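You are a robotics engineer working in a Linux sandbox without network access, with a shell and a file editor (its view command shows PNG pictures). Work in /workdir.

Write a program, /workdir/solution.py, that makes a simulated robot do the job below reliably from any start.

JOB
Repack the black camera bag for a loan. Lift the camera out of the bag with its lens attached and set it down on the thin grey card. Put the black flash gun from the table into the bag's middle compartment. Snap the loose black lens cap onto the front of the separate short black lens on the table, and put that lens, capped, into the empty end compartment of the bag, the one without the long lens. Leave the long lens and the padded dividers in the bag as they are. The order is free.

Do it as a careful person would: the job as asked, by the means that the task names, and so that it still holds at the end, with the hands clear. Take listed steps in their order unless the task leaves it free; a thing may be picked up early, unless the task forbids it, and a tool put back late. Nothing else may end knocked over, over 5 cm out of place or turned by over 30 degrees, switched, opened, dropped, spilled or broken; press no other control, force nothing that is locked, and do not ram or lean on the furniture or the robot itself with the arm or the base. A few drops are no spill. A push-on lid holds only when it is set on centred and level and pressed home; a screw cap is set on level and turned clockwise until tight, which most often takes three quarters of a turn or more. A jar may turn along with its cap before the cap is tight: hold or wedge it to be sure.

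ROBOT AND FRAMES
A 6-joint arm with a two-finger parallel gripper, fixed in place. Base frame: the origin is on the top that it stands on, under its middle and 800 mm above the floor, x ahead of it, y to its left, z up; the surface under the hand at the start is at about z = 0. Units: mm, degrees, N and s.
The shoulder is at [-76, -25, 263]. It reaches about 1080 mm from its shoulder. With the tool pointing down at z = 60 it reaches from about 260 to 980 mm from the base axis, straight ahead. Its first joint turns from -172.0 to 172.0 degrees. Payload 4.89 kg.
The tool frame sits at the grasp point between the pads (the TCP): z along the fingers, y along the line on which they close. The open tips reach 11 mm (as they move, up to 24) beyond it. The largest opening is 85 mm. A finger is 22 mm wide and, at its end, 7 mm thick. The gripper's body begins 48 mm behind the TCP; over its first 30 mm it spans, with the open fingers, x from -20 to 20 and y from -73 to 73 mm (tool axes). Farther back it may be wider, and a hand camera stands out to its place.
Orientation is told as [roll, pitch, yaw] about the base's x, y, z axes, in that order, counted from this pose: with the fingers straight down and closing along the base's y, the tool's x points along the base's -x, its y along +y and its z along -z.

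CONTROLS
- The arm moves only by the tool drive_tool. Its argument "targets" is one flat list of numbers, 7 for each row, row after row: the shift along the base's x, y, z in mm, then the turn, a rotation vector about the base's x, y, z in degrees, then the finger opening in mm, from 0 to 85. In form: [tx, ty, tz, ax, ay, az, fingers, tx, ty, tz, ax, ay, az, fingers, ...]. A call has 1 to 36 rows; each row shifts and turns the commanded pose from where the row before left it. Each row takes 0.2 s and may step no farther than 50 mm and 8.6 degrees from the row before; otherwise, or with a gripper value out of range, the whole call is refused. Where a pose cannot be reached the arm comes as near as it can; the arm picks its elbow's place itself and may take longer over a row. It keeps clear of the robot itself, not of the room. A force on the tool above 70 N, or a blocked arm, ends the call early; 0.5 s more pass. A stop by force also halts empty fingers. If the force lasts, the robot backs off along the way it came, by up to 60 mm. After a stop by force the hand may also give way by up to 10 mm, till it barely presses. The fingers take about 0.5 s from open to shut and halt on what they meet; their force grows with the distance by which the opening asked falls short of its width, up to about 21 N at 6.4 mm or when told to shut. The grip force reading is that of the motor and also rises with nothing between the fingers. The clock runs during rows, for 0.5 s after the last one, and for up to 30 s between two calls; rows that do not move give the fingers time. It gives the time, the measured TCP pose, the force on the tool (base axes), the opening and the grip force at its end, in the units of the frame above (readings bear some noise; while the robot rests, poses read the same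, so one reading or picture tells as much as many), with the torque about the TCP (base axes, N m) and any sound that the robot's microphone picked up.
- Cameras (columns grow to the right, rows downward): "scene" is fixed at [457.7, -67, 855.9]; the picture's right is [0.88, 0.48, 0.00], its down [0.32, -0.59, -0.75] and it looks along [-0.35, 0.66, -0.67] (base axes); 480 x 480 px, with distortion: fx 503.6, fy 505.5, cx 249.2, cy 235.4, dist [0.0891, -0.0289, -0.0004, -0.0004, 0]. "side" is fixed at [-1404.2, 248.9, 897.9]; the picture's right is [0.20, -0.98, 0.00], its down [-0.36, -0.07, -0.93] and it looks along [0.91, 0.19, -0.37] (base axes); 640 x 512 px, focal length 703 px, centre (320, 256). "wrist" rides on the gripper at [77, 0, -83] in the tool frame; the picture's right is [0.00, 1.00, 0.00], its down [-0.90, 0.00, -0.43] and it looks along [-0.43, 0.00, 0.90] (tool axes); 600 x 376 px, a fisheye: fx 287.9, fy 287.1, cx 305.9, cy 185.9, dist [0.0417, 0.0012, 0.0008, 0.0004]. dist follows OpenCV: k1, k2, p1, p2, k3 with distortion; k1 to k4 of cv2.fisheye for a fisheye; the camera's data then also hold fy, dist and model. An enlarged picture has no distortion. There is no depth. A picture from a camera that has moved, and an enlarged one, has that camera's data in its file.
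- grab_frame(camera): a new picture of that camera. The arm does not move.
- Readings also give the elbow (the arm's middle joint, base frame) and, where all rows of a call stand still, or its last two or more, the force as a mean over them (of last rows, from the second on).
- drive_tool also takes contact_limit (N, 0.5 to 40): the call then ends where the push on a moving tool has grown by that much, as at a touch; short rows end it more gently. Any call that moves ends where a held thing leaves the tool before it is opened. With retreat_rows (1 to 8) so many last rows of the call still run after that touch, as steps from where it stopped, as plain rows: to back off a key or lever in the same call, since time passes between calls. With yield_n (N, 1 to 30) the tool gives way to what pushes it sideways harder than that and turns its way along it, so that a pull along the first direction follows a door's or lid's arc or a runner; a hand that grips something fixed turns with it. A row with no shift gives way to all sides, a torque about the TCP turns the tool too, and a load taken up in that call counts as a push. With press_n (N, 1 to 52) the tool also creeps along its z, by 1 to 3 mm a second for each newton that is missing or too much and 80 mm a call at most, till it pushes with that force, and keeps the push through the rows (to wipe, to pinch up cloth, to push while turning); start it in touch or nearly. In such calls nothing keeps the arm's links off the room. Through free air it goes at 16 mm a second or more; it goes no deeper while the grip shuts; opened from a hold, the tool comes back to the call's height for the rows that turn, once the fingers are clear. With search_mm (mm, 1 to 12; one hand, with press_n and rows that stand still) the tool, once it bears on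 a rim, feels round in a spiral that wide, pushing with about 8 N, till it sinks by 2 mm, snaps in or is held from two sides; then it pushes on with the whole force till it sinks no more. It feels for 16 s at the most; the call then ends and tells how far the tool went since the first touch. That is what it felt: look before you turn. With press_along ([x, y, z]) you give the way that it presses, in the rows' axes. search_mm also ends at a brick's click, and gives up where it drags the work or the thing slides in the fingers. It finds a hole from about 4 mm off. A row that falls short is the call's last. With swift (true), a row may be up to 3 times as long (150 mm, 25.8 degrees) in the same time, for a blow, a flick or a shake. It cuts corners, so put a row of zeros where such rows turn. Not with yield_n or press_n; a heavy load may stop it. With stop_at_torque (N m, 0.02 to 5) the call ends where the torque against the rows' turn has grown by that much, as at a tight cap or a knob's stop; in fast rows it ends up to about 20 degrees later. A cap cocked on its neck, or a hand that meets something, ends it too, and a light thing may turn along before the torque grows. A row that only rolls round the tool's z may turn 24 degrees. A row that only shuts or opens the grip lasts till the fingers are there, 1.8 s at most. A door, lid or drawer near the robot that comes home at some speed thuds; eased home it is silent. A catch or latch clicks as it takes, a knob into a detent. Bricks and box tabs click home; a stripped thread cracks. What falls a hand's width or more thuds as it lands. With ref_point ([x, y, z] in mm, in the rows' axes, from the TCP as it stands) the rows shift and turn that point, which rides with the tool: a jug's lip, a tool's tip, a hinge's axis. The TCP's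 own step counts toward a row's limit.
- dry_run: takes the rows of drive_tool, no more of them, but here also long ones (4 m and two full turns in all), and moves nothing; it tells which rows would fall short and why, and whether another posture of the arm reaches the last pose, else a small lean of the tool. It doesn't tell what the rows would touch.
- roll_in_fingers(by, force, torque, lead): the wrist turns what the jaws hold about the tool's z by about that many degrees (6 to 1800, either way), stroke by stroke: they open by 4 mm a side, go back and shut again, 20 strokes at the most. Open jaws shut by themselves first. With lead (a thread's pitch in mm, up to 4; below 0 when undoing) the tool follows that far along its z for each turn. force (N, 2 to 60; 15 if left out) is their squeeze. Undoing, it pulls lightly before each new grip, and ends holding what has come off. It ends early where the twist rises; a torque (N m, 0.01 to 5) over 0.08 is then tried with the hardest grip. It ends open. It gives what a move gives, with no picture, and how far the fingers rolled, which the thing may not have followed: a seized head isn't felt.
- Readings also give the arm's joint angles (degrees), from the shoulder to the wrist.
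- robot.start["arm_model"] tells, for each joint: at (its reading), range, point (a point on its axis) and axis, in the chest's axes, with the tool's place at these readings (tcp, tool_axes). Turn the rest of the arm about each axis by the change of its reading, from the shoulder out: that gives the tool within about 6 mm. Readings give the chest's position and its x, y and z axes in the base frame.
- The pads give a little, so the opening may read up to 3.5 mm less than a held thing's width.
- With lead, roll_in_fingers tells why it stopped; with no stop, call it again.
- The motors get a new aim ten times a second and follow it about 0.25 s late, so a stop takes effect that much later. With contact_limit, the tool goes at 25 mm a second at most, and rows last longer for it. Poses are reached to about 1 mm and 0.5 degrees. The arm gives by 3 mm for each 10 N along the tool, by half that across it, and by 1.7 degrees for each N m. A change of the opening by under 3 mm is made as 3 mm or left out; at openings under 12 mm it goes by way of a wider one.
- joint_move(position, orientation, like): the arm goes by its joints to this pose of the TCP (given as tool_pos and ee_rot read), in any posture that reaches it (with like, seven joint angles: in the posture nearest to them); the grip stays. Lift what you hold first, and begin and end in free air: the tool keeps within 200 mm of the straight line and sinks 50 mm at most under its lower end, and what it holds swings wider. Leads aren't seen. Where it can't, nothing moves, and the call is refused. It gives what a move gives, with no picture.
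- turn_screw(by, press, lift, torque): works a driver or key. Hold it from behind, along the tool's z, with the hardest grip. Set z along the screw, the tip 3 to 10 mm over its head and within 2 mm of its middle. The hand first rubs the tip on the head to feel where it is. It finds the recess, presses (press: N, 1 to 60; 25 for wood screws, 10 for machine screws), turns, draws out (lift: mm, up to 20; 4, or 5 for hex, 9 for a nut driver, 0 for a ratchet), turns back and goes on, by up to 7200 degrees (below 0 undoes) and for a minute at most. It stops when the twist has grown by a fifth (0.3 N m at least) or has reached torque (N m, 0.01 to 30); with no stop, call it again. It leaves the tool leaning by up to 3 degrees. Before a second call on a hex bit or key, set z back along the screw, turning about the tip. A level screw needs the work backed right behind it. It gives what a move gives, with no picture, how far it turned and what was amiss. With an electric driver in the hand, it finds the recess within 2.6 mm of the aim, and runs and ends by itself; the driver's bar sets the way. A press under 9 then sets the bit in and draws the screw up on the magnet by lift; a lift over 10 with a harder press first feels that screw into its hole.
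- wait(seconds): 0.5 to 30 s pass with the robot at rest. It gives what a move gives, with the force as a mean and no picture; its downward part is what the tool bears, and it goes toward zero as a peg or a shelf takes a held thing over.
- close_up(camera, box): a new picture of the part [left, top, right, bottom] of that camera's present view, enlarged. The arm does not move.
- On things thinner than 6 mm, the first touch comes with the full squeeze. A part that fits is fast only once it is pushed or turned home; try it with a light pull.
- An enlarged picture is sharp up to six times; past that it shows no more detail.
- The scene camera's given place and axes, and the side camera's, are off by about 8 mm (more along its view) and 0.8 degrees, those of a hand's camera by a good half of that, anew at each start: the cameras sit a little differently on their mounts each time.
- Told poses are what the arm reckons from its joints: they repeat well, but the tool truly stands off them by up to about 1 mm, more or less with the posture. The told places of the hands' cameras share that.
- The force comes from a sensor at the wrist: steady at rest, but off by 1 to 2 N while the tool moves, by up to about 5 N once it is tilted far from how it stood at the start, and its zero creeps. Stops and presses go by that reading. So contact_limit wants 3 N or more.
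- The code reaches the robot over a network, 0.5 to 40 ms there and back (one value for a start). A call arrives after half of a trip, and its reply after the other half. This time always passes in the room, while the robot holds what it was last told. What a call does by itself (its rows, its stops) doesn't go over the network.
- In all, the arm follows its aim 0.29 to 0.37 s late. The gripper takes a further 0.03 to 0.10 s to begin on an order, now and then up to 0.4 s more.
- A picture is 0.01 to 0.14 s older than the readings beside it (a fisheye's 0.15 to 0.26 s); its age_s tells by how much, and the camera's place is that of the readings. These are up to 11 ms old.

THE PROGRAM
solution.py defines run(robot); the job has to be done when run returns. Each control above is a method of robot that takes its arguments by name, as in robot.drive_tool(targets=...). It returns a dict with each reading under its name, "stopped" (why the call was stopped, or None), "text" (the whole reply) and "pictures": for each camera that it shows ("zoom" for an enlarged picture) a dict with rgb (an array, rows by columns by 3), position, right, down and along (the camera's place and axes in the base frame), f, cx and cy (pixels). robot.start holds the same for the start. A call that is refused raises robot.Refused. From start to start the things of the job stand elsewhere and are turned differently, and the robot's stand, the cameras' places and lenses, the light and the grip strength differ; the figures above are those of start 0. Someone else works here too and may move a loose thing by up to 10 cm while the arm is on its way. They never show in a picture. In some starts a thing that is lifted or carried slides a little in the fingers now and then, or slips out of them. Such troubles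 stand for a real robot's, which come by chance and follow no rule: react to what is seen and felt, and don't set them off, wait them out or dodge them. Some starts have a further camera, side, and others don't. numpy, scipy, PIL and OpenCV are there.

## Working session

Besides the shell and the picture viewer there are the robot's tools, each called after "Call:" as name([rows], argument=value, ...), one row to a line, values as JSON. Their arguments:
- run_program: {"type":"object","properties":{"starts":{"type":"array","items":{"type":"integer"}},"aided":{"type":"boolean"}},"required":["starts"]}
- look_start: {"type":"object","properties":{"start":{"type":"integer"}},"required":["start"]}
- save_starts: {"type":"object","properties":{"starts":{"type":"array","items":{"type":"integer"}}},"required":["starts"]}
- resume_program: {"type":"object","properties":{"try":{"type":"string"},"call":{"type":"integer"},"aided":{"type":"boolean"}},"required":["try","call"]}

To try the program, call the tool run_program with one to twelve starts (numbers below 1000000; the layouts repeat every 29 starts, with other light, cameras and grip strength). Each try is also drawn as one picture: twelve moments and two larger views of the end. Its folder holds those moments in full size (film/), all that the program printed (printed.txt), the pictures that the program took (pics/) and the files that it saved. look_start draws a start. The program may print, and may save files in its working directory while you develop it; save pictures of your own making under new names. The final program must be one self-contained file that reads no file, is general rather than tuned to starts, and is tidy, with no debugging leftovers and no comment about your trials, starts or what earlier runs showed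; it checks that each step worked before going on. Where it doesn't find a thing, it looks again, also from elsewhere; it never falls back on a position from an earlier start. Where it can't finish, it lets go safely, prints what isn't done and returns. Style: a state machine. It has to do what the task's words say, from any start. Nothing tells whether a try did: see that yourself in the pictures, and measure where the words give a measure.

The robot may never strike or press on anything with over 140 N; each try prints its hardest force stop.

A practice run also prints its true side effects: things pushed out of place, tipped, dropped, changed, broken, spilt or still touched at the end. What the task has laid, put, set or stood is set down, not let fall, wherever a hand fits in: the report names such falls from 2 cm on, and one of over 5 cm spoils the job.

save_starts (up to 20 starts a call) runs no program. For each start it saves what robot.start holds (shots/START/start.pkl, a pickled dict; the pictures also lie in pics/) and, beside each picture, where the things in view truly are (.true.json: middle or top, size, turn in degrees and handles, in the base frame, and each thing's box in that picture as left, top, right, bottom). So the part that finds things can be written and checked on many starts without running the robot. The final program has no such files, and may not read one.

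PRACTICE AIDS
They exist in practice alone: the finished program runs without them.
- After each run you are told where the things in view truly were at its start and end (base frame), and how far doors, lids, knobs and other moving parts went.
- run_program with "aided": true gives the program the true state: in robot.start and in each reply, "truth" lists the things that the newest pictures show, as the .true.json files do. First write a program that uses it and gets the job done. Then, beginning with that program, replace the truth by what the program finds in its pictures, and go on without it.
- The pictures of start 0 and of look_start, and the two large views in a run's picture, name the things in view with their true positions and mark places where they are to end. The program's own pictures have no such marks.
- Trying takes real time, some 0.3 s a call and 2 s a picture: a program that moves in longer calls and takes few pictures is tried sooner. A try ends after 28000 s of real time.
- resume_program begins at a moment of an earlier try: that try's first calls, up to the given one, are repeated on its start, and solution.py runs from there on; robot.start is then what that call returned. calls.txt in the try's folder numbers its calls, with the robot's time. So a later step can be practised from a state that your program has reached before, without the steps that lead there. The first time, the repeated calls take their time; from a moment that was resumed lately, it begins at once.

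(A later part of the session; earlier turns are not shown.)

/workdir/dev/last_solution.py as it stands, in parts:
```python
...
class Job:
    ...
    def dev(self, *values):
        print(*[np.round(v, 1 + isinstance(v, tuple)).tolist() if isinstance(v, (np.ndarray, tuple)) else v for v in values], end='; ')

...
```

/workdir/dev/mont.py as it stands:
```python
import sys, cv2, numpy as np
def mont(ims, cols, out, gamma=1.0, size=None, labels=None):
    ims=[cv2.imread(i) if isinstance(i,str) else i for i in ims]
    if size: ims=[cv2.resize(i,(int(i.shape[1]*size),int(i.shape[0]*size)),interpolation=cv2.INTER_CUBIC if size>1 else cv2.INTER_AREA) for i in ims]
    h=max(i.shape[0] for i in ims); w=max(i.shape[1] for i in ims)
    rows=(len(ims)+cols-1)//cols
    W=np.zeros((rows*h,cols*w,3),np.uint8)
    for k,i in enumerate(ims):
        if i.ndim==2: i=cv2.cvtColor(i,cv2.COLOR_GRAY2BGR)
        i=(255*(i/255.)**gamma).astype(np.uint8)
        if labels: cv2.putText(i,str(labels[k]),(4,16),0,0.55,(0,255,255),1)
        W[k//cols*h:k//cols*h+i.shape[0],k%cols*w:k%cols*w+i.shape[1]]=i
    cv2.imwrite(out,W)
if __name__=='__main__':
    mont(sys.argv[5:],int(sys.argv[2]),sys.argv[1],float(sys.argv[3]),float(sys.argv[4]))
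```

```bash
cd /workdir && sed -n 900,1442p dev/main.py
```

```text
        """Go to look at a thing from close by. Returns the option that was chosen."""
        pitch = self.locate(name)[0].pitch
        for _ in range(4):
            shape, guess = self.locate(name)
            if shape.pitch != pitch:
                break
            option = self.choose(name, guess, stations, options, **demands)
            self.travel(stations(guess, option)[0])
            self.eyes.look(name)
            place = self.eyes.places.get(name)
            if (place is not None and self.eyes.shapes[name] is shape and apart(place, guess) < 12
                    and abs(nearest_turn(2 * (place[3] - guess[3]), 0)) < 20):
                return option
        raise Setback(f'the {name} was not as it had been seen')

    def confirm(self, name):
        """A last look at a thing that the hand is about to touch."""
        before = self.eyes.places[name]
        self.eyes.look(name)
        place = self.eyes.places.get(name)
        if place is None or apart(place, before) > 5 + 1.5 * self.eyes.shapes[name].slack:
            raise Setback(f'the {name} is no longer under the hand')
        return place

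    def measure_bag(self, lead):
        """Look into the bag from its viewpoint. Returns that view, or None if no bag is there."""
        for _ in range(4):
            point = placed(BAG_VIEWPOINT, lead)
            self.look_down(point, -145, 25)
            view = self.eyes.look()
            lead, score = match_bag(view)
            if score < 0.55:
                return None
            if apart(placed(BAG_VIEWPOINT, lead), point) < 8:
                self.eyes.bag = lead
                return view if score > 0.7 else None
        return None

    def find_bag(self, heading):
        view = None if self.bag is None else self.measure_bag(self.bag)
        if view is not None:
            return view
        for high in self.sweep(heading):
            lead, score = match_bag(high)
            view = self.measure_bag(lead) if score > 0.52 else None
            if view is not None:
                return view
        raise Setback('the bag is nowhere to be seen')

    def look_into_bag(self):
        return self.find_bag(bearing(self.bag))

    def is_stowed(self, name, compartment):
        """True if a thing left the hand over the bag, isn't seen outside it, and its compartment is now filled."""
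        view = self.look_into_bag()
        left = self.eyes.last_known.get(name)
        if name in self.eyes.places or left is None or BAG.distances(self.bag, over(left, 1)) > 30:
            return False
        middle = placed((*np.mean(compartment[:2], axis=1), compartment[2]), self.bag)
        return shows_detail(self.eyes.enlarge(view, middle, 100), self.bag, compartment)

    # -- handling things

    def take(self, load, grip, way_up):
        """Lower the open fingers round a thing, grip it and lift it a little."""
        self.way_up = way_up
        if self.arm.feel(grip, force=5) and self.arm.tcp[2] > grip[2] + 5:
            raise Setback(f'the fingers met something beside the {load.name}')
        self.arm.grip(load)
        self.eyes.forget(load.name)
        self.eyes.sought[load.name] = RESTING[load.name]
        self.way_back = [*way_up[::-1], raised(grip, -10)]
        self.arm.move(raised(grip, 30), pace=10)

    def fetch(self, load, opening, stations, options, **demands):
        """Pick a thing up from the table. Returns the option that was chosen.

        The stations are the poses to look from, to look again from and to grip at.
        """
        option = self.approach(load.name, stations, options, **demands)
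        look, near, _ = stations(self.eyes.places[load.name], option)
        self.arm.fingers(opening)
        self.way_up = [near, look]
        self.arm.move(near)
        grip = stations(self.confirm(load.name), option)[2]
        self.take(load, grip, [raised(grip, 70)])
        return option

    def lower(self, rest, opening, play=15):
        """Lower the load until it bears, within so much of the expected height, and let it go."""
        self.arm.move(raised(rest, play))
        if not self.arm.feel(raised(rest, -15), force=self.arm.load.push, pace=3):
            raise Setback(f'the {self.arm.load.name} did not meet the table')
        self.dev('down', self.arm.tcp - rest[:3])
        self.eyes.last_known[self.arm.load.name] = over(rest, 0)
        self.arm.fingers(opening)
        self.withdraw()

    def set_aside(self, stations, opening):
        """Set the load down where it was or where a small thing once stood, whichever leaves the hand most room.

        The stations are a pose high over a place, one nearer to it, the one at rest and any that will be needed later.
        """
        name = self.arm.load.name
        here = self.eyes.last_known[name]
        spots = [here, *(place for other, place in self.eyes.first_seen.items() if other in (CAP.name, LENS.name, name))]
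        options = [(*spot[:2], 0, yaw, apart(spot, here) / 30) for spot in spots for yaw, _ in ANY_YAW]
        option = self.choose(name, None, lambda _, place: stations(np.array(place[:4])), options, least_room=0)
        high, near, rest, *_ = stations(np.array(option[:4]))
        self.travel(high)
        self.way_up = [near, high]
        self.arm.move(near)
        self.lower(rest, opening)

    def feel_table(self, grip, opening):
        """Lower the open fingers to the table. Returns the grip at the height at which they clear it as they shut."""
        if not self.arm.feel(raised(grip, 2), raised(grip, -12), force=3, pace=2):
            raise Setback('the fingers did not find the table')
        growth = (tip_length(opening) - tip_length(self.arm.gap)) * math.cos(math.radians(grip[4]))
        return raised(grip, self.arm.tcp[2] + growth + 1.2 - grip[2])

    def touch_cap(self):
        """Bring the shut fingers down on the cap where it lies on the lens."""
        self.way_up = [raised(self.cap_top, 38)]
        self.arm.fingers(SHUT)
        self.arm.move(raised(self.cap_top, 12))
        if not self.arm.feel(raised(self.cap_top, -4), force=3, pace=2):
            raise Setback('the lens cap is not on the lens')
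        self.eyes.last_known[CAP.name] = self.cap_top

    def let_go(self):
        """Set a held thing down where it came from, and get the hand clear."""
        if self.arm.load:
            if apart(self.arm.pose, self.way_back[-1]) > 15:
                self.withdraw()
                self.travel(self.way_back[0])
            self.way_up = self.way_back[::-1]
            self.arm.feel(*(pose for pose in self.way_back if pose[2] < self.arm.pose[2]), force=self.arm.load.push)
        if self.arm.opening == SHUT and self.arm.gap > 5:
            self.arm.fingers(min(OPEN, self.arm.gap + 10))
        self.withdraw()
        self.arm.fingers(OPEN)

    # -- the states

    def next_part(self):
        for part in PARTS:
            if part not in self.done and self.setbacks[part] < TRIES and self.done.issuperset(part.needs):
                self.part = part
                return part.first
        return State.FINISH

    def part_done(self, *names):
        """The named things needn't be looked for any more."""
        for name in names:
            del self.eyes.sought[name]
        self.done.add(self.part)
        return State.NEXT_PART

    def survey(self):
        scene = self.robot.start['pictures']['scene']
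        origin, along = np.array(scene['position']), np.array(scene['along'])
        self.find_bag(bearing(origin - along * origin[2] / along[2]) - 15)
        small = [name for name in (CAP.name, LENS.name) if self.search(name)]
        if small:
            middle = np.mean([self.eyes.places[name] for name in small], axis=0)
            for turn in (-110, 70):
                self.look_down(over(middle, 440), turn)
                self.eyes.look()
        return self.part_done()

    def find_cap(self):
        """A cap that isn't on the table may lie on the lens."""
        if self.glance(CAP.name):
            return State.PICK_CAP
        left = self.eyes.last_known.get(CAP.name)
        at_lens = left is not None and apart(left, self.locate(LENS.name)[1]) < 60
        return State.PICK_CAP if not at_lens and self.search(CAP.name) else State.CHECK_CAP

    def pick_cap(self):
        def stations(place, option):
            return (hand_pose(over(place, 205), option[0], 0, WRIST_CAMERA - (10, 0, 0)),
                    hand_pose(over(place, 1), option[0], 0, (0, 0, tip_length(CAP_WIDTH))))

        self.eyes.shapes[LENS.name] = LENS
        self.arm.fingers(72)
        option = self.approach(CAP.name, stations, ANY_YAW)
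        if not shows_detail(self.eyes.last, self.eyes.places[CAP.name], CAP_LABEL):
            return State.FLIP_CAP
        grip = stations(self.eyes.places[CAP.name], option)[1]
        self.way_up = [raised(grip, 100)]
        self.arm.move(raised(grip, 100), raised(grip, 85))
        if self.arm.feel(raised(grip, 5), force=5):
            raise Setback('the fingers met something beside the lens cap')
        self.arm.rest()
        grip = stations(self.confirm(CAP.name), option)[1]
        self.take(HELD_CAP, self.feel_table(grip, CAP_WIDTH), self.way_up)
        return State.SEAT_CAP

    def flip_cap(self):
        """Take the cap with the hand leaning far one way, and stand it on its rim leaning the other way."""
        def leaning(place, yaw, z, lean):
            pose = hand_pose(over(place, z), yaw, lean, (-10, 0, tip_length(CAP_WIDTH) - 1.5))
            return hand_pose(over(place, 160), yaw, 0), raised(pose, 90), pose

        def stations(place, option):
            return leaning(place, option[0], 2.5, 60)

        self.setbacks[self.part] += 1
        option = self.approach(CAP.name, stations, ANY_YAW, least_room=0)
        upright, above, grip = stations(self.eyes.places[CAP.name], option)
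        self.way_up = [above, upright]
        self.arm.move(above)
        if self.arm.feel(raised(grip, 6), force=5):
            raise Setback('the fingers met something beside the lens cap')
        self.arm.rest()
        grip = stations(self.confirm(CAP.name), option)[2]
        self.take(HELD_CAP, self.feel_table(grip, CAP_WIDTH), self.way_up)
        self.set_aside(lambda place: leaning(place, place[3], 30, -47), 76)
        return State.NEXT_PART

    def seat_cap(self):
        def stations(place, option):
            return (hand_pose(over(place, LENS_HEIGHT + 150), option[0], 0, WRIST_CAMERA - (10, 0, 0)),
                    hand_pose(over(place, LENS_HEIGHT + CAP_HANG), option[0], 0))

        option = self.approach(LENS.name, stations, ANY_YAW)
        tcp, tool = self.arm.tcp, self.arm.tool
        cap = fit(self.eyes.last, CAP, [*(tcp + tool @ (0, 0, CAP_HANG)), 0])
        offset = (cap.place[:3] - tcp) @ tool
        self.dev('in hand', offset, cap[3:])
        if cap.support < 0.5 or abs(offset[2] - CAP_HANG) > 5:
            raise Setback('the lens cap is askew in the fingers')
        seat = hand_pose(over(self.eyes.places[LENS.name], LENS_HEIGHT), option[0], 0, offset)
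        self.way_up = [raised(seat, 45)]
        self.arm.move(raised(seat, 25), raised(seat, 7))
        if not self.arm.feel(raised(seat, -5), force=3, pace=1.5):
            raise Setback('the lens cap did not meet the lens')
        self.arm.fingers(76)
        self.withdraw()
        return State.CHECK_CAP

    def check_cap(self):
        """Look at the lens from close above: the cap may lie on it truly, jut out over it, or have fallen off."""
        def stations(place, option):
            top = hand_pose(over(place, LENS_HEIGHT + CAP_HEIGHT), option[0], 0, (0, 0, tip_length(SHUT)))
            return raised(top, 38), top

        self.eyes.last_known.pop(CAP.name, None)
        guess = self.locate(LENS.name)[1]
        self.eyes.shapes[LENS.name] = CAPPED_LENS
        option = self.choose(LENS.name, guess, stations, ANY_YAW)
        self.travel(stations(guess, option)[0])
        view = self.eyes.look()
        lens, self.overhang = fit_capped_lens(view, guess)
        self.dev('overhang', self.overhang, (lens.support,))
        if CAP.name in self.eyes.places or lens.support < 0.6:
            raise Setback('the lens cap is not seen on the lens')
        self.eyes.note(view, lens._replace(shape=CAPPED_LENS))
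        self.cap_top = stations(self.eyes.places[LENS.name], option)[1]
        self.touch_cap()
        return State.CENTRE_CAP if self.overhang > 3 else State.PRESS_CAP

    def centre_cap(self):
        """The cap is as wide as the barrel: closing the fingers on both, two ways, lines them up."""
        def stations(place, option):
            top = np.array([*self.cap_top[:3], option[0], 0])
            return raised(top, 38), raised(top, -22)

        self.withdraw()
        self.arm.fingers(OPEN)
        lens = self.eyes.last_known[LENS.name]
        aside = np.r_[np.clip(self.overhang - 7, 0, 10) * spin(lens[3])[:, 0], 0, 0]
        self.overhang = 0
        for turn, shift in ((90, aside), (0, 0)):
            options = [(nearest_turn(lens[3], 0) + turn + 180 * half, 0) for half in range(-3, 3)]
            above, beside = stations(lens, self.choose(LENS.name, lens, stations, options))
            self.way_up = [above]
            self.arm.move(above + shift, raised(beside, 25) + shift)
            if self.arm.feel(beside + shift, beside, force=4, pace=3):
                raise Setback('the fingers met something beside the short lens')
            self.arm.fingers(SHUT)
            self.arm.fingers(OPEN)
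            self.withdraw()
        self.cap_top[3] = above[3]
        self.touch_cap()
        return State.PRESS_CAP

    def press_cap(self):
        for force in (12, 24, 36, 50):
            if 'snap' not in self.arm.heard:
                self.arm.press(force)
        self.arm.resync()
        self.withdraw()
        self.arm.fingers(OPEN)
        if 'snap' not in self.arm.heard:
            raise Setback('the lens cap did not snap on')
        self.eyes.forget(CAP.name)
        self.eyes.sought[LENS.name] = [CAPPED_LENS]
        return self.part_done(CAP.name)

    def find_lens(self):
        if self.is_stowed(LENS.name, END_COMPARTMENT):
            return self.part_done(LENS.name)
        return State.STAND_LENS if self.locate(LENS.name)[0].pitch else State.PICK_LENS

    def stand_lens(self):
        """Take a toppled lens with the hand leaning over its cap, and set it on end leaning the other way.

        Where the hand has no room to lean, the lens is first laid elsewhere.
        """
        def leaning(place, yaw, z, lean):
            pose = unwound(hand_pose(over(place, z), yaw, lean, (0, 0, 10)))
            return hand_pose(over(place, 190), pose[3], 0), raised(pose, 70), pose

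        def stations(place, option):
            return leaning(place, place[3] + option[0], shape.middle, 5 + option[1] / 2)

        self.setbacks[self.part] += 1
        shape = self.eyes.shapes[LENS.name]
        options = [(90 * side, side * tilt, cost) for tilt, cost in ((shape.pitch, 0), (0, 40)) for side in (1, -1)]
        option = self.fetch(HELD_LENS, OPEN, stations, options, least_room=-5)
        if option[1]:
            self.set_aside(lambda place: leaning(place, place[3], LENS.middle, 5 - option[1] / 2), OPEN)
        else:
            self.set_aside(lambda place: (*stations(place, option), *stations(place, options[0])), OPEN)
        return State.NEXT_PART

    def pick_lens(self):
        def stations(place, option):
            grip = hand_pose(over(place, 38), option[0], LENS_WAY_IN[-1][4], (0, 0, 19))
            return raised(grip, 113), raised(grip, 60), grip

        self.fetch(HELD_LENS, OPEN, stations, ANY_YAW)
        return State.STOW_LENS

    def stow_lens(self):
        way = self.in_bag(*LENS_WAY_IN)
        self.travel(way[0])
        self.way_up = way[::-1]
        if self.arm.feel(*way[1:], force=14):
            if self.arm.tcp[2] > way[-1][2] + 16:
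                raise Setback('the short lens was held up on its way into the bag')
        elif not self.arm.feel(raised(way[-1], -52), force=6, pace=2.5):
            raise Setback('the short lens did not meet the floor of the bag')
        self.dev('lens down', self.arm.tcp - way[-1][:3])
        self.arm.fingers(75)
        self.eyes.last_known[LENS.name] = self.arm.tcp
        self.arm.move(*(pose for pose in way[:2:-1] if pose[2] > self.arm.pose[2]), pace=6)
        self.withdraw()
        self.arm.fingers(OPEN)
        return State.FIND_LENS

    def camera_is_on_card(self):
        camera, card = self.eyes.places.get(CAMERA.name), self.eyes.places.get(CARD.name)
        if camera is None or card is None:
            return False
        middle = placed(self.eyes.shapes[CAMERA.name].turned(CAMERA_MIDDLE), camera)
        along, across, _ = np.abs((middle - card[:3]) @ spin(card[3]))
        return along < 40 and across < 30

    def find_camera(self):
        """First the card; then the camera, in the bag or else on the table."""
        def stations(place, option):
            return [hand_pose(over(place, 400), option[0], 15, WRIST_CAMERA)]

        self.approach(CARD.name, stations, ANY_YAW)
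        if CAMERA.name not in self.eyes.places:
            view = self.eyes.enlarge(self.look_into_bag(), placed(CAMERA_DOT, self.bag), 70)
            self.camera_dot = camera_in_bag(view, self.bag)
            self.dev('dot', self.camera_dot, 'bag', self.bag)
            if self.camera_dot is not None:
                tipped = self.camera_dot[0] > CAMERA_DOT[0] + 12 and not self.camera_righted
                return State.RIGHT_CAMERA if tipped else State.LIFT_CAMERA
            self.eyes.sought[CAMERA.name] = RESTING[CAMERA.name]
            self.locate(CAMERA.name)
        return State.CHECK_CAMERA if self.camera_is_on_card() else State.PICK_CAMERA

    def at_camera(self, *poses):
        """Poses that are counted from the orange dot of the camera in the bag, in the base frame."""
        return self.in_bag(*((*placed(pose[:3], self.camera_dot), pose[3] + self.camera_dot[3], pose[4]) for pose in poses))

    def right_camera(self):
        """A camera that has tipped onto its lens stands up when its grip is pushed back."""
        before, back = self.at_camera(*CAMERA_PUSH)
        self.arm.fingers(SHUT)
        self.way_up = [backed_off(before, 170)]
        self.arm.move(backed_off(before, 170), backed_off(before, 55))
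        if self.arm.feel(before, force=4):
            raise Setback('the fingers met something beside the camera')
        self.arm.feel(back, force=5, pace=3)
        self.arm.move(before, pace=4)
        self.withdraw()
        self.arm.fingers(OPEN)
        self.camera_righted = True
        return State.FIND_CAMERA

    def lift_camera(self):
        grip, = self.at_camera(CAMERA_GRIP)
        clear, *way = self.in_bag((-40, self.camera_dot[1] + CAMERA_GRIP[1], 265, self.camera_dot[3] - 90, 0),
                                  *CAMERA_WAY_OUT)
        self.camera_righted = False
        self.camera_hold = RESTING[CAMERA.name][0], 0, 0, (0, 15, 121)
        self.arm.fingers(77)
        self.way_up = [clear, *way]
        self.arm.move(raised(grip, 135), raised(grip, 40))
        self.take(HELD_CAMERA, grip, [raised(grip, 60), clear, *way])
        self.arm.move(raised(grip, 60), clear, pace=20)
        return State.SET_CAMERA

    def pick_camera(self):
        """Take the camera from the table by its grip, or by its lens where its weight won't turn the zoom ring."""
        def stations(place, option):
            shape = self.eyes.shapes[CAMERA.name]
            if shape.roll < 0:
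                point, yaw, lean = (18, -15, 64), 0, shape.roll + 90
            elif shape.roll == 0 and shape.pitch >= 0:
                point, yaw, lean = (0, -15, 71), 0, 0
            else:
                point, yaw, lean = (0, 44, 0), 90, max(shape.pitch + 8, 0)
            grip = unwound([*placed(shape.turned(point), place), place[3] + yaw + option[0], -lean if option[0] else lean])
            return hand_pose(over(place, 270), grip[3], 0), backed_off(grip, 75), grip

        option = self.fetch(HELD_FALLEN_CAMERA, OPEN, stations, EITHER_WAY)
        shape, place = self.eyes.shapes[CAMERA.name], self.eyes.last_known[CAMERA.name]
        grip = stations(place, option)[2]
        foot = over(placed(shape.turned(CAMERA_MIDDLE), place), 0)
        self.camera_hold = shape, grip[3] - place[3], grip[4], (foot - grip[:3]) @ hand_axes(*grip[3:])
        return State.SET_CAMERA

    def set_camera(self):
        def stations(place, option):
            yaw = nearest_turn(place[3] + option[0] + turn, bearing(place) - 10)
            rest = hand_pose(over(place, 2), yaw, lean, foot)
            return raised(rest, play + 8), rest

        shape, turn, lean, foot = self.camera_hold
        options = [(side + skew, abs(skew) / 4) for side in (90, 270) for skew in range(-75, 91, 15)]
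        if self.arm.load is HELD_CAMERA:
            play = 22
            option = self.approach(CARD.name, stations, options)
        else:
            play = 90
            option = self.choose(CARD.name, self.eyes.last_known[CARD.name], stations, options)
            self.travel(stations(self.eyes.last_known[CARD.name], option)[0])
        card = self.eyes.last_known[CARD.name]
        rest = stations(card, option)[1]
        self.way_up = [backed_off(rest, 120)]
        self.lower(rest, OPEN, play)
        place = np.array([*card[:3], rest[3] - turn])
        place[:2] = placed(-shape.turned(CAMERA_MIDDLE), place)[:2]
        self.eyes.expect(shape, place)
        return State.CHECK_CAMERA

    def check_camera(self):
        self.look_over(self.eyes.places[CAMERA.name], CARD.name)
        self.dev('camera', self.eyes.places.get(CAMERA.name), self.eyes.places.get(CARD.name))
        if not (self.camera_is_on_card() and has_tone(self.eyes.last, *self.locate(CAMERA.name))):
            self.eyes.forget(CAMERA.name)
            raise Setback('the camera is not seen on the card')
        return self.part_done(CAMERA.name, CARD.name)

    def flash_stations(self, place, option):
        """The hand leans over the foot of the flash gun, so that its head will hang down."""
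        lean = option[0]
        flat = self.eyes.shapes[FLASH.name].pitch
        tips = (-22, 0, 14) if flat else (0.45 * lean - 15, 0, 57.5 - 0.5 * lean)
        grip = unwound(hand_pose(placed(tips, place), place[3] + 180, lean, (0, 0, 19 if flat else 23)))
        return backed_off(grip, 110), backed_off(grip, 45 if flat else 35), grip

    def flash_hold(self):
        """The load, and the opening that goes round it."""
        return (HELD_FLAT_FLASH, 80) if self.eyes.shapes[FLASH.name].pitch else (HELD_FLASH, 62)

    def find_flash(self):
        if self.is_stowed(FLASH.name, MIDDLE_COMPARTMENT):
            return self.part_done(FLASH.name)
        place = self.locate(FLASH.name)[1]
        handy = self.best(FLASH.name, place, self.flash_stations, FLASH_LEANS, least_room=0)
        return State.PICK_FLASH if handy else State.TURN_FLASH

    def turn_flash(self):
        """Lay the flash gun where and as the hand can take it for the bag."""
        def stations(place, option):
            tips = placed((6, 0, 0.5 * self.eyes.shapes[FLASH.name].top), place)
            grip = unwound(hand_pose(tips, place[3] + option[0], 0, (0, 0, 21)))
            return raised(grip, 130), raised(grip, 55), grip

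        self.setbacks[self.part] += 1
        load, opening = self.flash_hold()
        option = self.fetch(load, opening, stations, EITHER_WAY)
        self.set_aside(lambda place: (*stations(place, option), *self.flash_stations(place, FLASH_LEANS[0])), opening)
        return State.NEXT_PART

    def pick_flash(self):
        self.fetch(*self.flash_hold(), self.flash_stations, FLASH_LEANS, least_room=-5)
        return State.STOW_FLASH

    def stow_flash(self):
        way = self.in_bag(*FLASH_WAY_IN)
        self.travel(way[0])
        self.way_up = way[::-1]
        if self.arm.feel(*way[1:], force=10):
            raise Setback('the flash gun was held up on its way into the bag')
        if not self.arm.feel(raised(way[-1], -60), force=4, pace=2.5):
            raise Setback('the flash gun did not meet the floor of the bag')
        self.dev('flash down', self.arm.tcp - way[-1][:3])
        self.arm.fingers(self.arm.gap + 6)
        self.eyes.last_known[FLASH.name] = self.arm.tcp
        self.way_up = [backed_off(self.arm.pose, 45), *way[1::-1]]
        self.withdraw()
        self.arm.fingers(OPEN)
        return State.FIND_FLASH

    def recover(self, state):
        """Get clear after a setback in a state. Returns the state to go on with."""
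        self.setbacks[self.part] += 1
        for _ in range(3):
            try:
                self.arm.resync()
                self.let_go()
                break
            except (Setback, self.robot.Refused) as trouble:
                print(f'While letting go: {trouble}')
        if self.arm.lost:
            self.eyes.last_known.update([self.arm.lost])
            self.arm.lost = None
        return State.CENTRE_CAP if state is State.PRESS_CAP and self.setbacks[CAPPING] < TRIES else State.NEXT_PART

    def run(self):
        state = State.NEXT_PART
        while state is not State.FINISH:
            try:
                state = getattr(self, state.name.lower())()
            except (Setback, self.robot.Refused) as trouble:
                print(f'Setback in {state.name}: {trouble}')
                state = self.recover(state)
        undone = [part.words for part in PARTS if part not in self.done]
        print('Not done: ' + '; '.join(undone) if undone else 'The bag is repacked.')


def run(robot):
    Job(robot).run()
```

```bash
cd /workdir && cat dev/tail.py && cat dev/dropper.py && cat dev/plan.py && cat dev/ed.py && cat dev/tv.sh && grep -n "self.dev" dev/main.py && awk 'length > 120 {print FILENAME": "FNR": "length}' dev/main.py
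```

```text
import pickle, traceback
class Spy:
    def __init__(s, robot): s.r = robot; s.start = robot.start; s.Refused = robot.Refused; s.log = []; s.job = None; s.calls = []; s.truth = {}; s.replies = []
    def __getattr__(s, name):
        def call(**kw):
            r = getattr(s.r, name)(**kw)
            s.replies.append((name, dict(r)))
            for t in r.get('truth', []): s.truth[t['name']] = t
            f = [fr.name for fr in traceback.extract_stack() if fr.name.upper() in State.__members__ or fr.name == 'recover']
            tag = f[-1] if f else ''
            if r.get('pictures'):
                pic = list(r['pictures'].values())[0]; a = s.job.arm
                s.log.append(dict(tag=f'{len(s.calls)+1} {tag}', pic=pic, pos=a.tcp, rot=a.tool, opening=a.gap, load=a.load and a.load.name, truth=dict(s.truth), mount=s.job.eyes.mount.copy(), places=dict(s.job.eyes.places), bag=s.job.bag, shapes={k: (v.pitch, v.roll) for k, v in s.job.eyes.shapes.items()}))
                s.calls.append(f'{len(s.calls)+1} {tag} {name}')
            else:
                ex = [l[:110] for l in r['text'].split('\n') if not l.startswith(('time_s','tool_pos','ee_rot','contact_force','torque','opening','grip_force','joint angles','elbow','chest','joints allow'))]
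                s.calls.append(f"{len(s.calls)+1} {tag} t={r.get('time_s')} n={len(kw.get('targets', []))//7} { {k: v for k, v in kw.items() if k != 'targets'} } p={r.get('tool_pos')} r={r.get('ee_rot')} F={r.get('contact_force')} w={r.get('opening')} {ex}")
            return r
        return call
def _dev(self, *values): print(*[np.round(v, 1 + isinstance(v, tuple)).tolist() if isinstance(v, (np.ndarray, tuple)) else v for v in values], end='; ')
Job.dev = _dev
def run(robot):
    spy = Spy(robot); job = spy.job = Job(spy)
    try: job.run()
    except Exception: print(traceback.format_exc()[-700:])
    print('heard', job.arm.heard.replace('heard: ', ' '))
    pickle.dump(spy.log, open('log.pkl', 'wb')); pickle.dump((dict(robot.start), spy.replies), open('replies.pkl', 'wb')); open('trace.txt', 'w').write('\n'.join(spy.calls)+'\n')


import random, zlib
class Dropper:
    """Practice only: opens the fingers for a moment part way through a carry."""
    def __init__(s, robot, plan, seed=0):
        s.r = robot; s.start = robot.start; s.Refused = robot.Refused; s.job = None; s.rows = 0
        rng = random.Random(zlib.crc32(robot.start['pictures']['wrist']['rgb'].tobytes()) + seed)
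        s.when = {k: rng.randint(*v) for k, v in plan.items()}
    def __getattr__(s, name): return getattr(s.r, name)
    def drive_tool(s, targets, **kw):
        load = s.job.arm.load
        if not load: s.rows = 0
        if not load or load.name not in s.when: return s.r.drive_tool(targets=targets, **kw)
        rows = np.reshape(targets, (-1, 7)); k = s.when[load.name] - s.rows; s.rows += len(rows)
        if k >= len(rows): return s.r.drive_tool(targets=targets, **kw)
        del s.when[load.name]
        rows = rows[:k + 3].copy(); rows[k:, 6] = min(85, s.job.arm.gap + 8)
        r = s.r.drive_tool(targets=rows.ravel().tolist(), **kw)
        print('DROP', load.name, np.round(r['tool_pos']).tolist(), end=' ')
        r = dict(s.r.drive_tool(targets=[0] * 28)); r['stopped'] = 'slip'
        return r
def run(robot):
    drop = Dropper(robot, PLAN, SEED); spy = Spy(drop); job = drop.job = spy.job = Job(spy)
    try: globals().get('script', Job.run)(job)
    except Exception: print(traceback.format_exc()[-700:])
    print('heard', job.arm.heard.replace('heard: ', ' '))
    pickle.dump(spy.log, open('log.pkl', 'wb')); pickle.dump((dict(robot.start), spy.replies), open('replies.pkl', 'wb')); open('trace.txt', 'w').write('\n'.join(spy.calls)+'\n')
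PLAN={'camera':(8,32),'short lens':(6,26),'flash gun':(6,26)}; SEED=0
class Ed:
    def __init__(s,p='/workdir/dev/main.py'): s.p=p; s.s=open(p).read()
    def rep(s,a,b,cnt=1):
        n=s.s.count(a); assert n>=1,('missing',a); assert cnt!=1 or n==1,(n,a)
        s.s=s.s.replace(a,b)
    def between(s,a,b,new):
        i=s.s.index(a); j=s.s.index(b,i); s.s=s.s[:i]+new+s.s[j:]
    def save(s): compile(s.s,s.p,'exec'); open(s.p,'w').write(s.s)
#!/bin/bash
# tv.sh run from to
sed -n "$2,$3p" runs/$1/trace.txt | sed -E "s/'mean force: \[[^]]*\]',? ?//; s/the force on the tool changed by as much as was asked; the commanded pose now lies on[^']*/touch/; s/ \{\}//; s/ \[\]$//; s/'contact_limit'/cl/" | cut -c1-${4:-200}
993:        self.dev('down', self.arm.tcp - rest[:3])
1130:        self.dev('in hand', offset, cap[3:])
1155:        self.dev('overhang', self.overhang, (lens.support,))
1245:        self.dev('lens down', self.arm.tcp - way[-1][:3])
1270:            self.dev('dot', self.camera_dot, 'bag', self.bag)
1356:        self.dev('camera', self.eyes.places.get(CAMERA.name), self.eyes.places.get(CARD.name))
1406:        self.dev('flash down', self.arm.tcp - way[-1][:3])
dev/main.py: 128: 124
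dev/main.py: 1005: 121
dev/main.py: 1280: 124
dev/main.py: 1320: 123
```

```bash
cd /workdir && ls runs | tail -30 && df -h /workdir | tail -1 && ls runs/033_start33 && cat dev/ml.py
```

```text
026_start22
026_start23
026_start24
026_start25
026_start26
026_start27
026_start28
027_start0
027_start19
028_start11
028_start15
028_start17
028_start19
029_start22
029_start24
029_start26
029_start28
030_start26
031_start26
032_start26
033_start30
033_start31
033_start32
033_start33
033_start34
033_start35
033_start36
033_start37
033_start38
033_start39
/dev/vda        252G  4.5G   77G   6% /
calls.txt
film
film.png
log.pkl
pics
printed.txt
replies.pkl
solution.py
trace.txt
import sys,pickle; sys.path.insert(0,'/workdir/dev')
from mont import mont
L=pickle.load(open(sys.argv[1]+'/log.pkl','rb'))
idx=[int(i) for i in sys.argv[4:]] or range(len(L))
mont([L[i]['pic']['rgb'][...,::-1].copy() for i in idx],int(sys.argv[2]),'/workdir/pics/m.png',0.55,float(sys.argv[3]),[f"{i} {L[i]['tag']}" for i in idx])
```

```bash
cd /workdir && cat > dev/build.sh <<'EOF'
#!/bin/bash
# build.sh final|dev
cd /workdir
if [ "$1" = final ]; then grep -v 'self\.dev(' dev/main.py > solution.py; else cat dev/main.py dev/tail.py > solution.py; fi
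python3 -c "compile(open('solution.py').read(),'s','exec')" && wc -l solution.py
EOF
chmod +x dev/build.sh; ls runs/033_start33/film; grep -n "STOW_FLASH\|stow_flash\|pick_flash" runs/033_start33/trace.txt | cut -c1-220; cat runs/033_start33/printed.txt; python3 - <<'EOF'
import pickle
L=pickle.load(open('/workdir/runs/033_start33/log.pkl','rb'))
print([ (i,l['tag']) for i,l in enumerate(L)])
EOF
```

```text
00_0s.png
01_16s.png
02_35s.png
03_48s.png
04_59s.png
05_73s.png
06_99s.png
07_110s.png
08_123s.png
09_140s.png
10_169s.png
11_185s.png
79:79 pick_flash t=148.0 n=14 {} p=[26.1, 851.9, 152.0] r=[0.3, 32.8, -68.8] F=[-0.4, 0.6, 0.6] w=85.1 ['mean force: [-0.44, 0.53, 0.48]']
80:80 pick_flash grab_frame
81:81 pick_flash t=149.1 n=2 {} p=[26.3, 851.9, 151.9] r=[-0.2, 33.1, -69.1] F=[-0.4, 0.2, 0.5] w=62.3 []
82:82 pick_flash t=150.5 n=4 {} p=[13.5, 888.0, 89.8] r=[-0.2, 33.1, -68.6] F=[-0.3, 0.5, 0.0] w=62.3 ['mean force: [-0.17, 1.0, -0.04]']
83:83 pick_flash grab_frame
84:84 pick_flash t=152.8 n=8 {'contact_limit': 5} p=[6.2, 906.7, 59.9] r=[-0.2, 33.0, -68.6] F=[-0.2, 0.2, 0.4] w=62.3 []
85:85 pick_flash t=154.2 n=2 {} p=[6.3, 906.7, 60.1] r=[-0.2, 33.1, -68.6] F=[-0.2, -0.2, 1.9] w=38.0 ['mean force: [-0.09, -0.2, 0.91]']
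86:86 pick_flash t=156.1 n=6 {} p=[5.9, 906.4, 89.9] r=[-0.2, 33.0, -68.6] F=[-0.5, 0.2, -3.2] w=38.0 ['mean force: [-0.64, 0.17, -3.05]']
87:87 stow_flash t=161.1 n=22 {} p=[311.3, 783.6, 334.8] r=[0.2, 0.3, 4.6] F=[0.6, 0.0, -2.6] w=38.0 ['mean force: [0.69, -0.06, -2.5]']
88:88 stow_flash t=168.9 n=36 {'contact_limit': 10} p=[318.5, 804.3, 163.4] r=[0.1, -10.0, 4.2] F=[0.3, -0.5, -2.0] w=38.0 []
89:89 stow_flash t=169.8 n=1 {'contact_limit': 10} p=[318.8, 804.4, 159.3] r=[0.1, -10.0, 4.2] F=[0.1, -0.3, -1.8] w=38.0 []
90:90 stow_flash t=173.7 n=24 {'contact_limit': 4} p=[318.7, 804.8, 123.7] r=[0.1, -10.0, 4.2] F=[-0.5, -0.8, -1.5] w=38.0 ['stopped in row 17: the force on the tool changed by as much as was asked; the commanded pose no
91:91 stow_flash t=174.8 n=2 {} p=[318.7, 804.8, 123.7] r=[0.1, -10.0, 4.2] F=[-0.3, -0.5, 0.3] w=44.4 []
92:92 stow_flash t=178.2 n=14 {} p=[310.9, 783.5, 335.0] r=[0.0, -0.1, 4.4] F=[0.2, -0.6, -0.2] w=44.4 ['mean force: [0.02, -0.76, 0.13]']
93:93 stow_flash t=179.6 n=2 {} p=[310.9, 783.5, 334.9] r=[-0.1, -0.1, 4.4] F=[0.2, -0.6, 0.0] w=85.1 ['mean force: [0.18, -0.58, -0.02]']
in hand [-0.1, -0.1, 21.0] [0.94]; overhang 0 [0.85]; lens down [0.8, 1.3, -29.4]; dot [-13.7, 13.2, 133.0, -2.9] bag [310.4, 806.0, 0.0, 0.3]; down [-0.2, 0.6, 0.9]; camera [27.1, 697.7, 0.0, -65.9] [23.1, 704.5, 0.0, 22.6]; flash down [0.0, 1.2, -36.3]; The bag is repacked.
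heard  snap
[(0, '2 survey'), (1, '4 survey'), (2, '6 survey'), (3, '8 survey'), (4, '10 survey'), (5, '13 pick_cap'), (6, '17 pick_cap'), (7, '23 seat_cap'), (8, '29 check_cap'), (9, '38 find_lens'), (10, '40 pick_lens'), (11, '43 pick_lens'), (12, '56 find_lens'), (13, '57 find_lens'), (14, '59 find_camera'), (15, '61 find_camera'), (16, '62 find_camera'), (17, '70 set_camera'), (18, '76 check_camera'), (19, '78 find_flash'), (20, '80 pick_flash'), (21, '83 pick_flash'), (22, '95 find_flash'), (23, '96 find_flash')]
```

View /workdir/runs/033_start33/film.png

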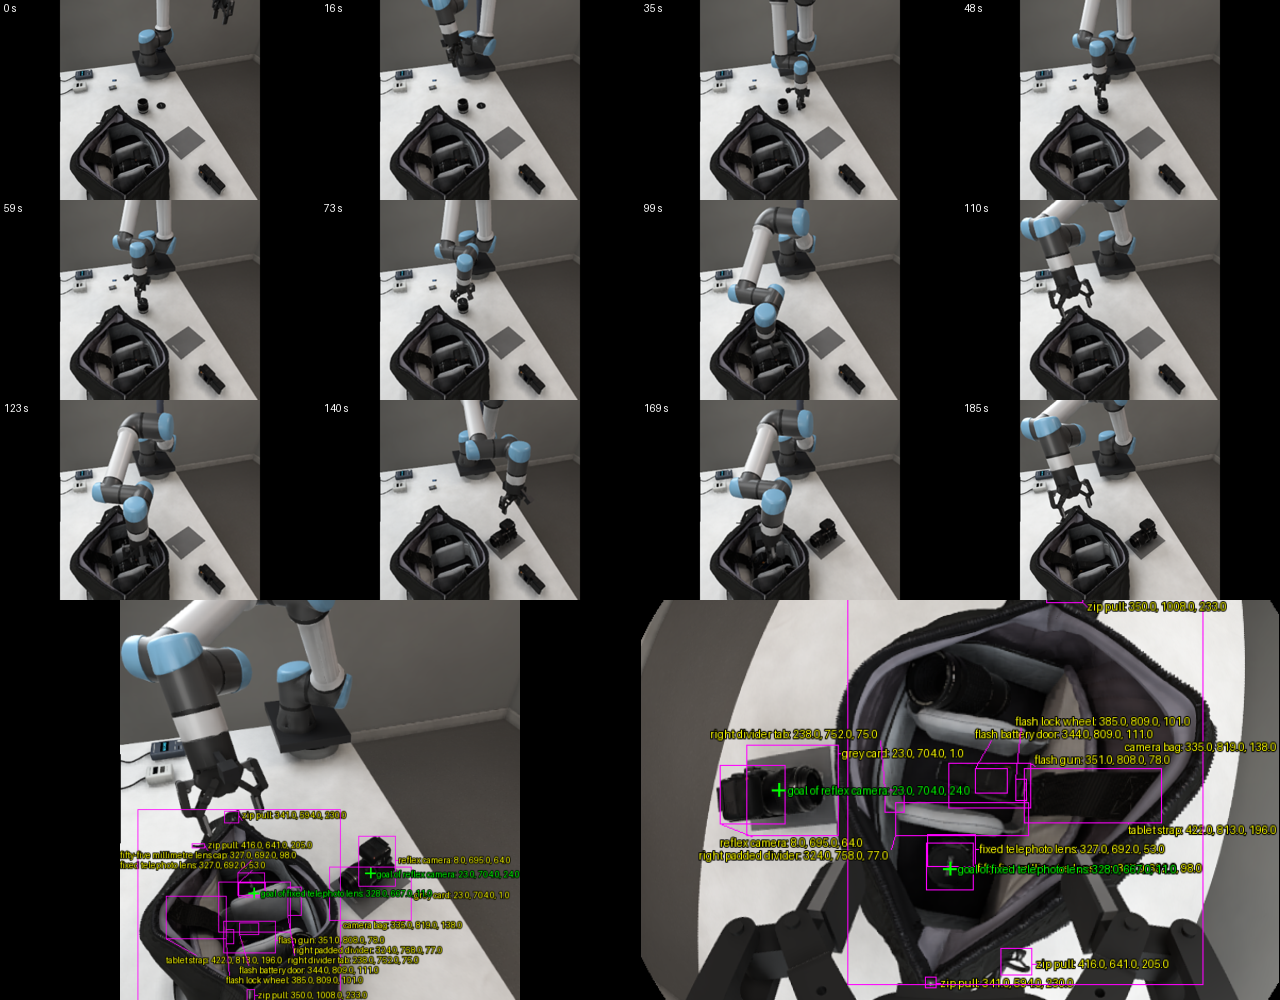

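```bash
cd /workdir && for r in 31 39 33 30; do echo == $r; cat runs/033_start$r/printed.txt | head -1 | grep -o "dot.*bag \[[^]]*\]"; grep "lift_camera\|set_camera" runs/033_start$r/trace.txt | sed -E "s/'mean force: \[[^]]*\]',? ?//" | cut -c1-170; done
```

```text
== 31
dot [-13.2, 13.5, 133.0, -2.1] bag [309.2, 805.5, 0.0, 0.4]
61 lift_camera t=122.3 n=2 {} p=[329.8, 747.4, 361.0] r=[0.1, 24.9, -73.3] F=[-0.7, -0.3, 0.7] w=77.1 []
62 lift_camera t=125.0 n=10 {} p=[269.8, 806.4, 172.7] r=[0.0, -0.1, -91.7] F=[-0.1, 0.6, 0.4] w=77.1 []
63 lift_camera t=127.5 n=9 {'contact_limit': 5} p=[270.1, 806.6, 132.0] r=[0.0, -0.1, -91.7] F=[-0.3, 0.8, 0.9] w=77.1 []
64 lift_camera t=129.5 n=2 {} p=[270.1, 806.8, 133.0] r=[0.0, 0.0, -91.4] F=[-0.4, 0.6, 1.7] w=65.2 []
65 lift_camera t=131.2 n=5 {} p=[269.3, 807.3, 162.3] r=[0.0, 0.4, -91.7] F=[-0.4, 2.2, -7.3] w=65.2 []
66 lift_camera t=133.5 n=8 {} p=[269.2, 805.2, 265.0] r=[0.0, -0.4, -91.7] F=[-0.2, 0.4, -7.2] w=65.2 []
67 set_camera t=140.3 n=30 {} p=[18.9, 694.0, 152.1] r=[-0.1, 0.2, 55.5] F=[-0.4, 0.4, -6.2] w=65.2 []
68 set_camera grab_frame
69 set_camera t=141.7 n=3 {} p=[17.5, 695.3, 145.1] r=[-0.1, 0.2, 55.5] F=[-0.6, 0.0, -6.3] w=65.2 []
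70 set_camera t=144.3 n=13 {'contact_limit': 6} p=[17.5, 695.0, 123.0] r=[0.3, -0.2, 55.5] F=[0.5, 0.6, -4.4] w=65.2 ['stopped in row 11: the force on the tool changed by
71 set_camera t=145.5 n=2 {} p=[17.4, 695.0, 123.0] r=[0.3, -0.2, 55.5] F=[0.0, 0.6, 0.7] w=85.3 []
72 set_camera t=148.0 n=9 {} p=[17.3, 695.2, 242.5] r=[-0.3, -0.1, 55.5] F=[0.2, 0.3, 0.2] w=85.3 []
== 39
dot [-13.5, 13.0, 133.0, -3.5] bag [824.0, 386.6, 0.0, 315.1]
61 lift_camera t=122.8 n=2 {} p=[796.0, 330.6, 361.9] r=[0.4, 25.0, -119.0] F=[-0.5, -0.5, -1.0] w=77.1 []
62 lift_camera t=125.4 n=10 {} p=[796.9, 415.9, 172.1] r=[0.3, 0.0, -138.4] F=[0.6, -0.2, 0.3] w=77.1 []
63 lift_camera t=127.7 n=8 {'contact_limit': 5} p=[796.7, 414.8, 132.8] r=[-0.2, 0.0, -138.4] F=[0.0, -0.1, 0.0] w=77.1 []
64 lift_camera t=129.7 n=2 {} p=[796.7, 415.1, 133.1] r=[-0.1, 0.0, -138.2] F=[-0.2, 0.5, 2.2] w=65.9 []
65 lift_camera t=131.4 n=5 {} p=[796.5, 414.9, 162.5] r=[-0.2, 0.2, -138.4] F=[0.1, -0.3, -8.9] w=65.6 []
66 lift_camera t=133.9 n=8 {} p=[795.6, 414.7, 265.0] r=[0.1, -0.2, -138.5] F=[-0.4, -0.3, -7.4] w=65.6 []
67 set_camera t=139.0 n=22 {} p=[295.0, 418.8, 152.7] r=[-0.3, 0.0, -102.6] F=[0.3, -0.1, -6.7] w=65.3 []
68 set_camera grab_frame
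69 set_camera t=140.4 n=3 {} p=[295.5, 417.8, 145.9] r=[0.3, 0.2, -102.1] F=[-0.3, -0.4, -6.7] w=65.3 []
70 set_camera t=142.9 n=13 {'contact_limit': 6} p=[295.3, 417.9, 124.6] r=[-0.1, -0.2, -102.1] F=[0.7, -0.3, -5.5] w=65.3 ['stopped in row 10: the force on the tool chang
71 set_camera t=144.0 n=2 {} p=[295.3, 417.9, 124.6] r=[-0.1, -0.2, -102.1] F=[0.1, -0.6, -0.2] w=85.1 []
72 set_camera t=146.3 n=8 {} p=[295.4, 417.8, 242.9] r=[0.2, 0.1, -102.6] F=[-0.4, -0.4, -1.1] w=85.1 []
== 33
dot [-13.7, 13.2, 133.0, -2.9] bag [310.4, 806.0, 0.0, 0.3]
63 lift_camera t=118.1 n=2 {} p=[330.5, 747.7, 362.3] r=[0.0, 25.0, -73.2] F=[-0.1, 0.1, -0.4] w=77.3 []
64 lift_camera t=120.7 n=10 {} p=[270.2, 806.3, 171.9] r=[-0.1, 0.0, -92.2] F=[0.2, 0.0, 0.5] w=77.3 []
65 lift_camera t=122.9 n=8 {'contact_limit': 5} p=[270.6, 808.1, 133.0] r=[-0.1, 0.0, -92.7] F=[0.5, -0.4, 0.1] w=77.3 []
66 lift_camera t=124.3 n=2 {} p=[270.3, 808.0, 133.6] r=[-0.1, 0.1, -92.6] F=[0.1, 1.0, 0.3] w=66.0 []
67 lift_camera t=126.0 n=5 {} p=[270.4, 807.4, 162.6] r=[0.0, 0.2, -92.6] F=[0.3, -0.4, -7.0] w=66.0 []
68 lift_camera t=128.2 n=8 {} p=[270.8, 805.7, 265.2] r=[0.2, -0.2, -93.1] F=[0.7, -0.9, -6.7] w=66.0 []
69 set_camera t=132.5 n=18 {} p=[9.1, 698.9, 153.2] r=[-0.3, 0.2, -67.2] F=[0.2, -0.5, -6.4] w=66.0 []
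70 set_camera grab_frame
71 set_camera t=133.8 n=3 {} p=[9.2, 699.1, 144.7] r=[-0.1, -0.1, -67.2] F=[0.1, -0.2, -6.1] w=66.0 []
72 set_camera t=136.4 n=13 {'contact_limit': 6} p=[8.7, 699.3, 123.9] r=[0.2, -0.3, -67.7] F=[0.5, -0.8, -5.1] w=65.5 ['stopped in row 10: the force on the tool changed b
73 set_camera t=137.4 n=2 {} p=[8.7, 699.3, 123.9] r=[0.2, -0.3, -67.7] F=[0.1, -0.7, 0.2] w=85.1 []
74 set_camera t=139.6 n=8 {} p=[9.0, 698.3, 243.0] r=[-0.1, 0.2, -67.2] F=[0.5, -0.8, 0.0] w=85.1 []
== 30
dot [-13.5, 13.5, 133.0, -2.6] bag [824.6, 385.3, 0.0, 315.3]
63 lift_camera t=119.3 n=2 {} p=[796.8, 330.1, 361.7] r=[0.0, 24.9, -119.5] F=[-0.9, -0.4, -0.8] w=77.3 []
64 lift_camera t=122.0 n=10 {} p=[797.5, 414.7, 173.0] r=[0.1, -0.1, -137.2] F=[-0.5, -0.7, 0.0] w=77.3 []
65 lift_camera t=124.3 n=9 {'contact_limit': 5} p=[797.8, 413.9, 132.8] r=[0.1, -0.1, -137.2] F=[-0.1, 0.0, 0.1] w=77.3 []
66 lift_camera t=126.5 n=2 {} p=[797.6, 414.2, 133.0] r=[0.1, -0.1, -137.1] F=[-1.0, 0.4, 2.4] w=65.5 []
67 lift_camera t=128.1 n=5 {} p=[797.5, 413.4, 162.0] r=[0.0, 0.0, -137.1] F=[-0.6, -0.7, -7.5] w=65.5 []
68 lift_camera t=130.3 n=8 {} p=[795.8, 414.5, 265.0] r=[-0.1, 0.0, -137.6] F=[-0.7, -0.6, -7.8] w=65.5 []
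69 set_camera t=136.4 n=27 {} p=[462.5, 569.3, 153.0] r=[-0.2, 0.1, -10.0] F=[-0.4, -0.6, -6.7] w=65.5 []
70 set_camera grab_frame
71 set_camera t=137.6 n=3 {} p=[461.5, 569.4, 145.1] r=[0.3, 0.0, -9.5] F=[-0.2, 0.4, -6.9] w=65.5 []
72 set_camera t=140.1 n=13 {'contact_limit': 6} p=[460.9, 569.3, 124.9] r=[-0.2, -0.1, -9.6] F=[-0.4, 0.0, -5.2] w=65.2 ['stopped in row 10: the force on the tool changed
73 set_camera t=141.1 n=2 {} p=[461.2, 569.5, 125.4] r=[0.3, 0.1, -10.1] F=[-0.3, -0.3, -0.7] w=85.1 []
74 set_camera t=143.3 n=8 {} p=[461.1, 569.9, 243.2] r=[0.3, 0.1, -10.1] F=[-0.8, -0.8, -0.6] w=85.1 []
```

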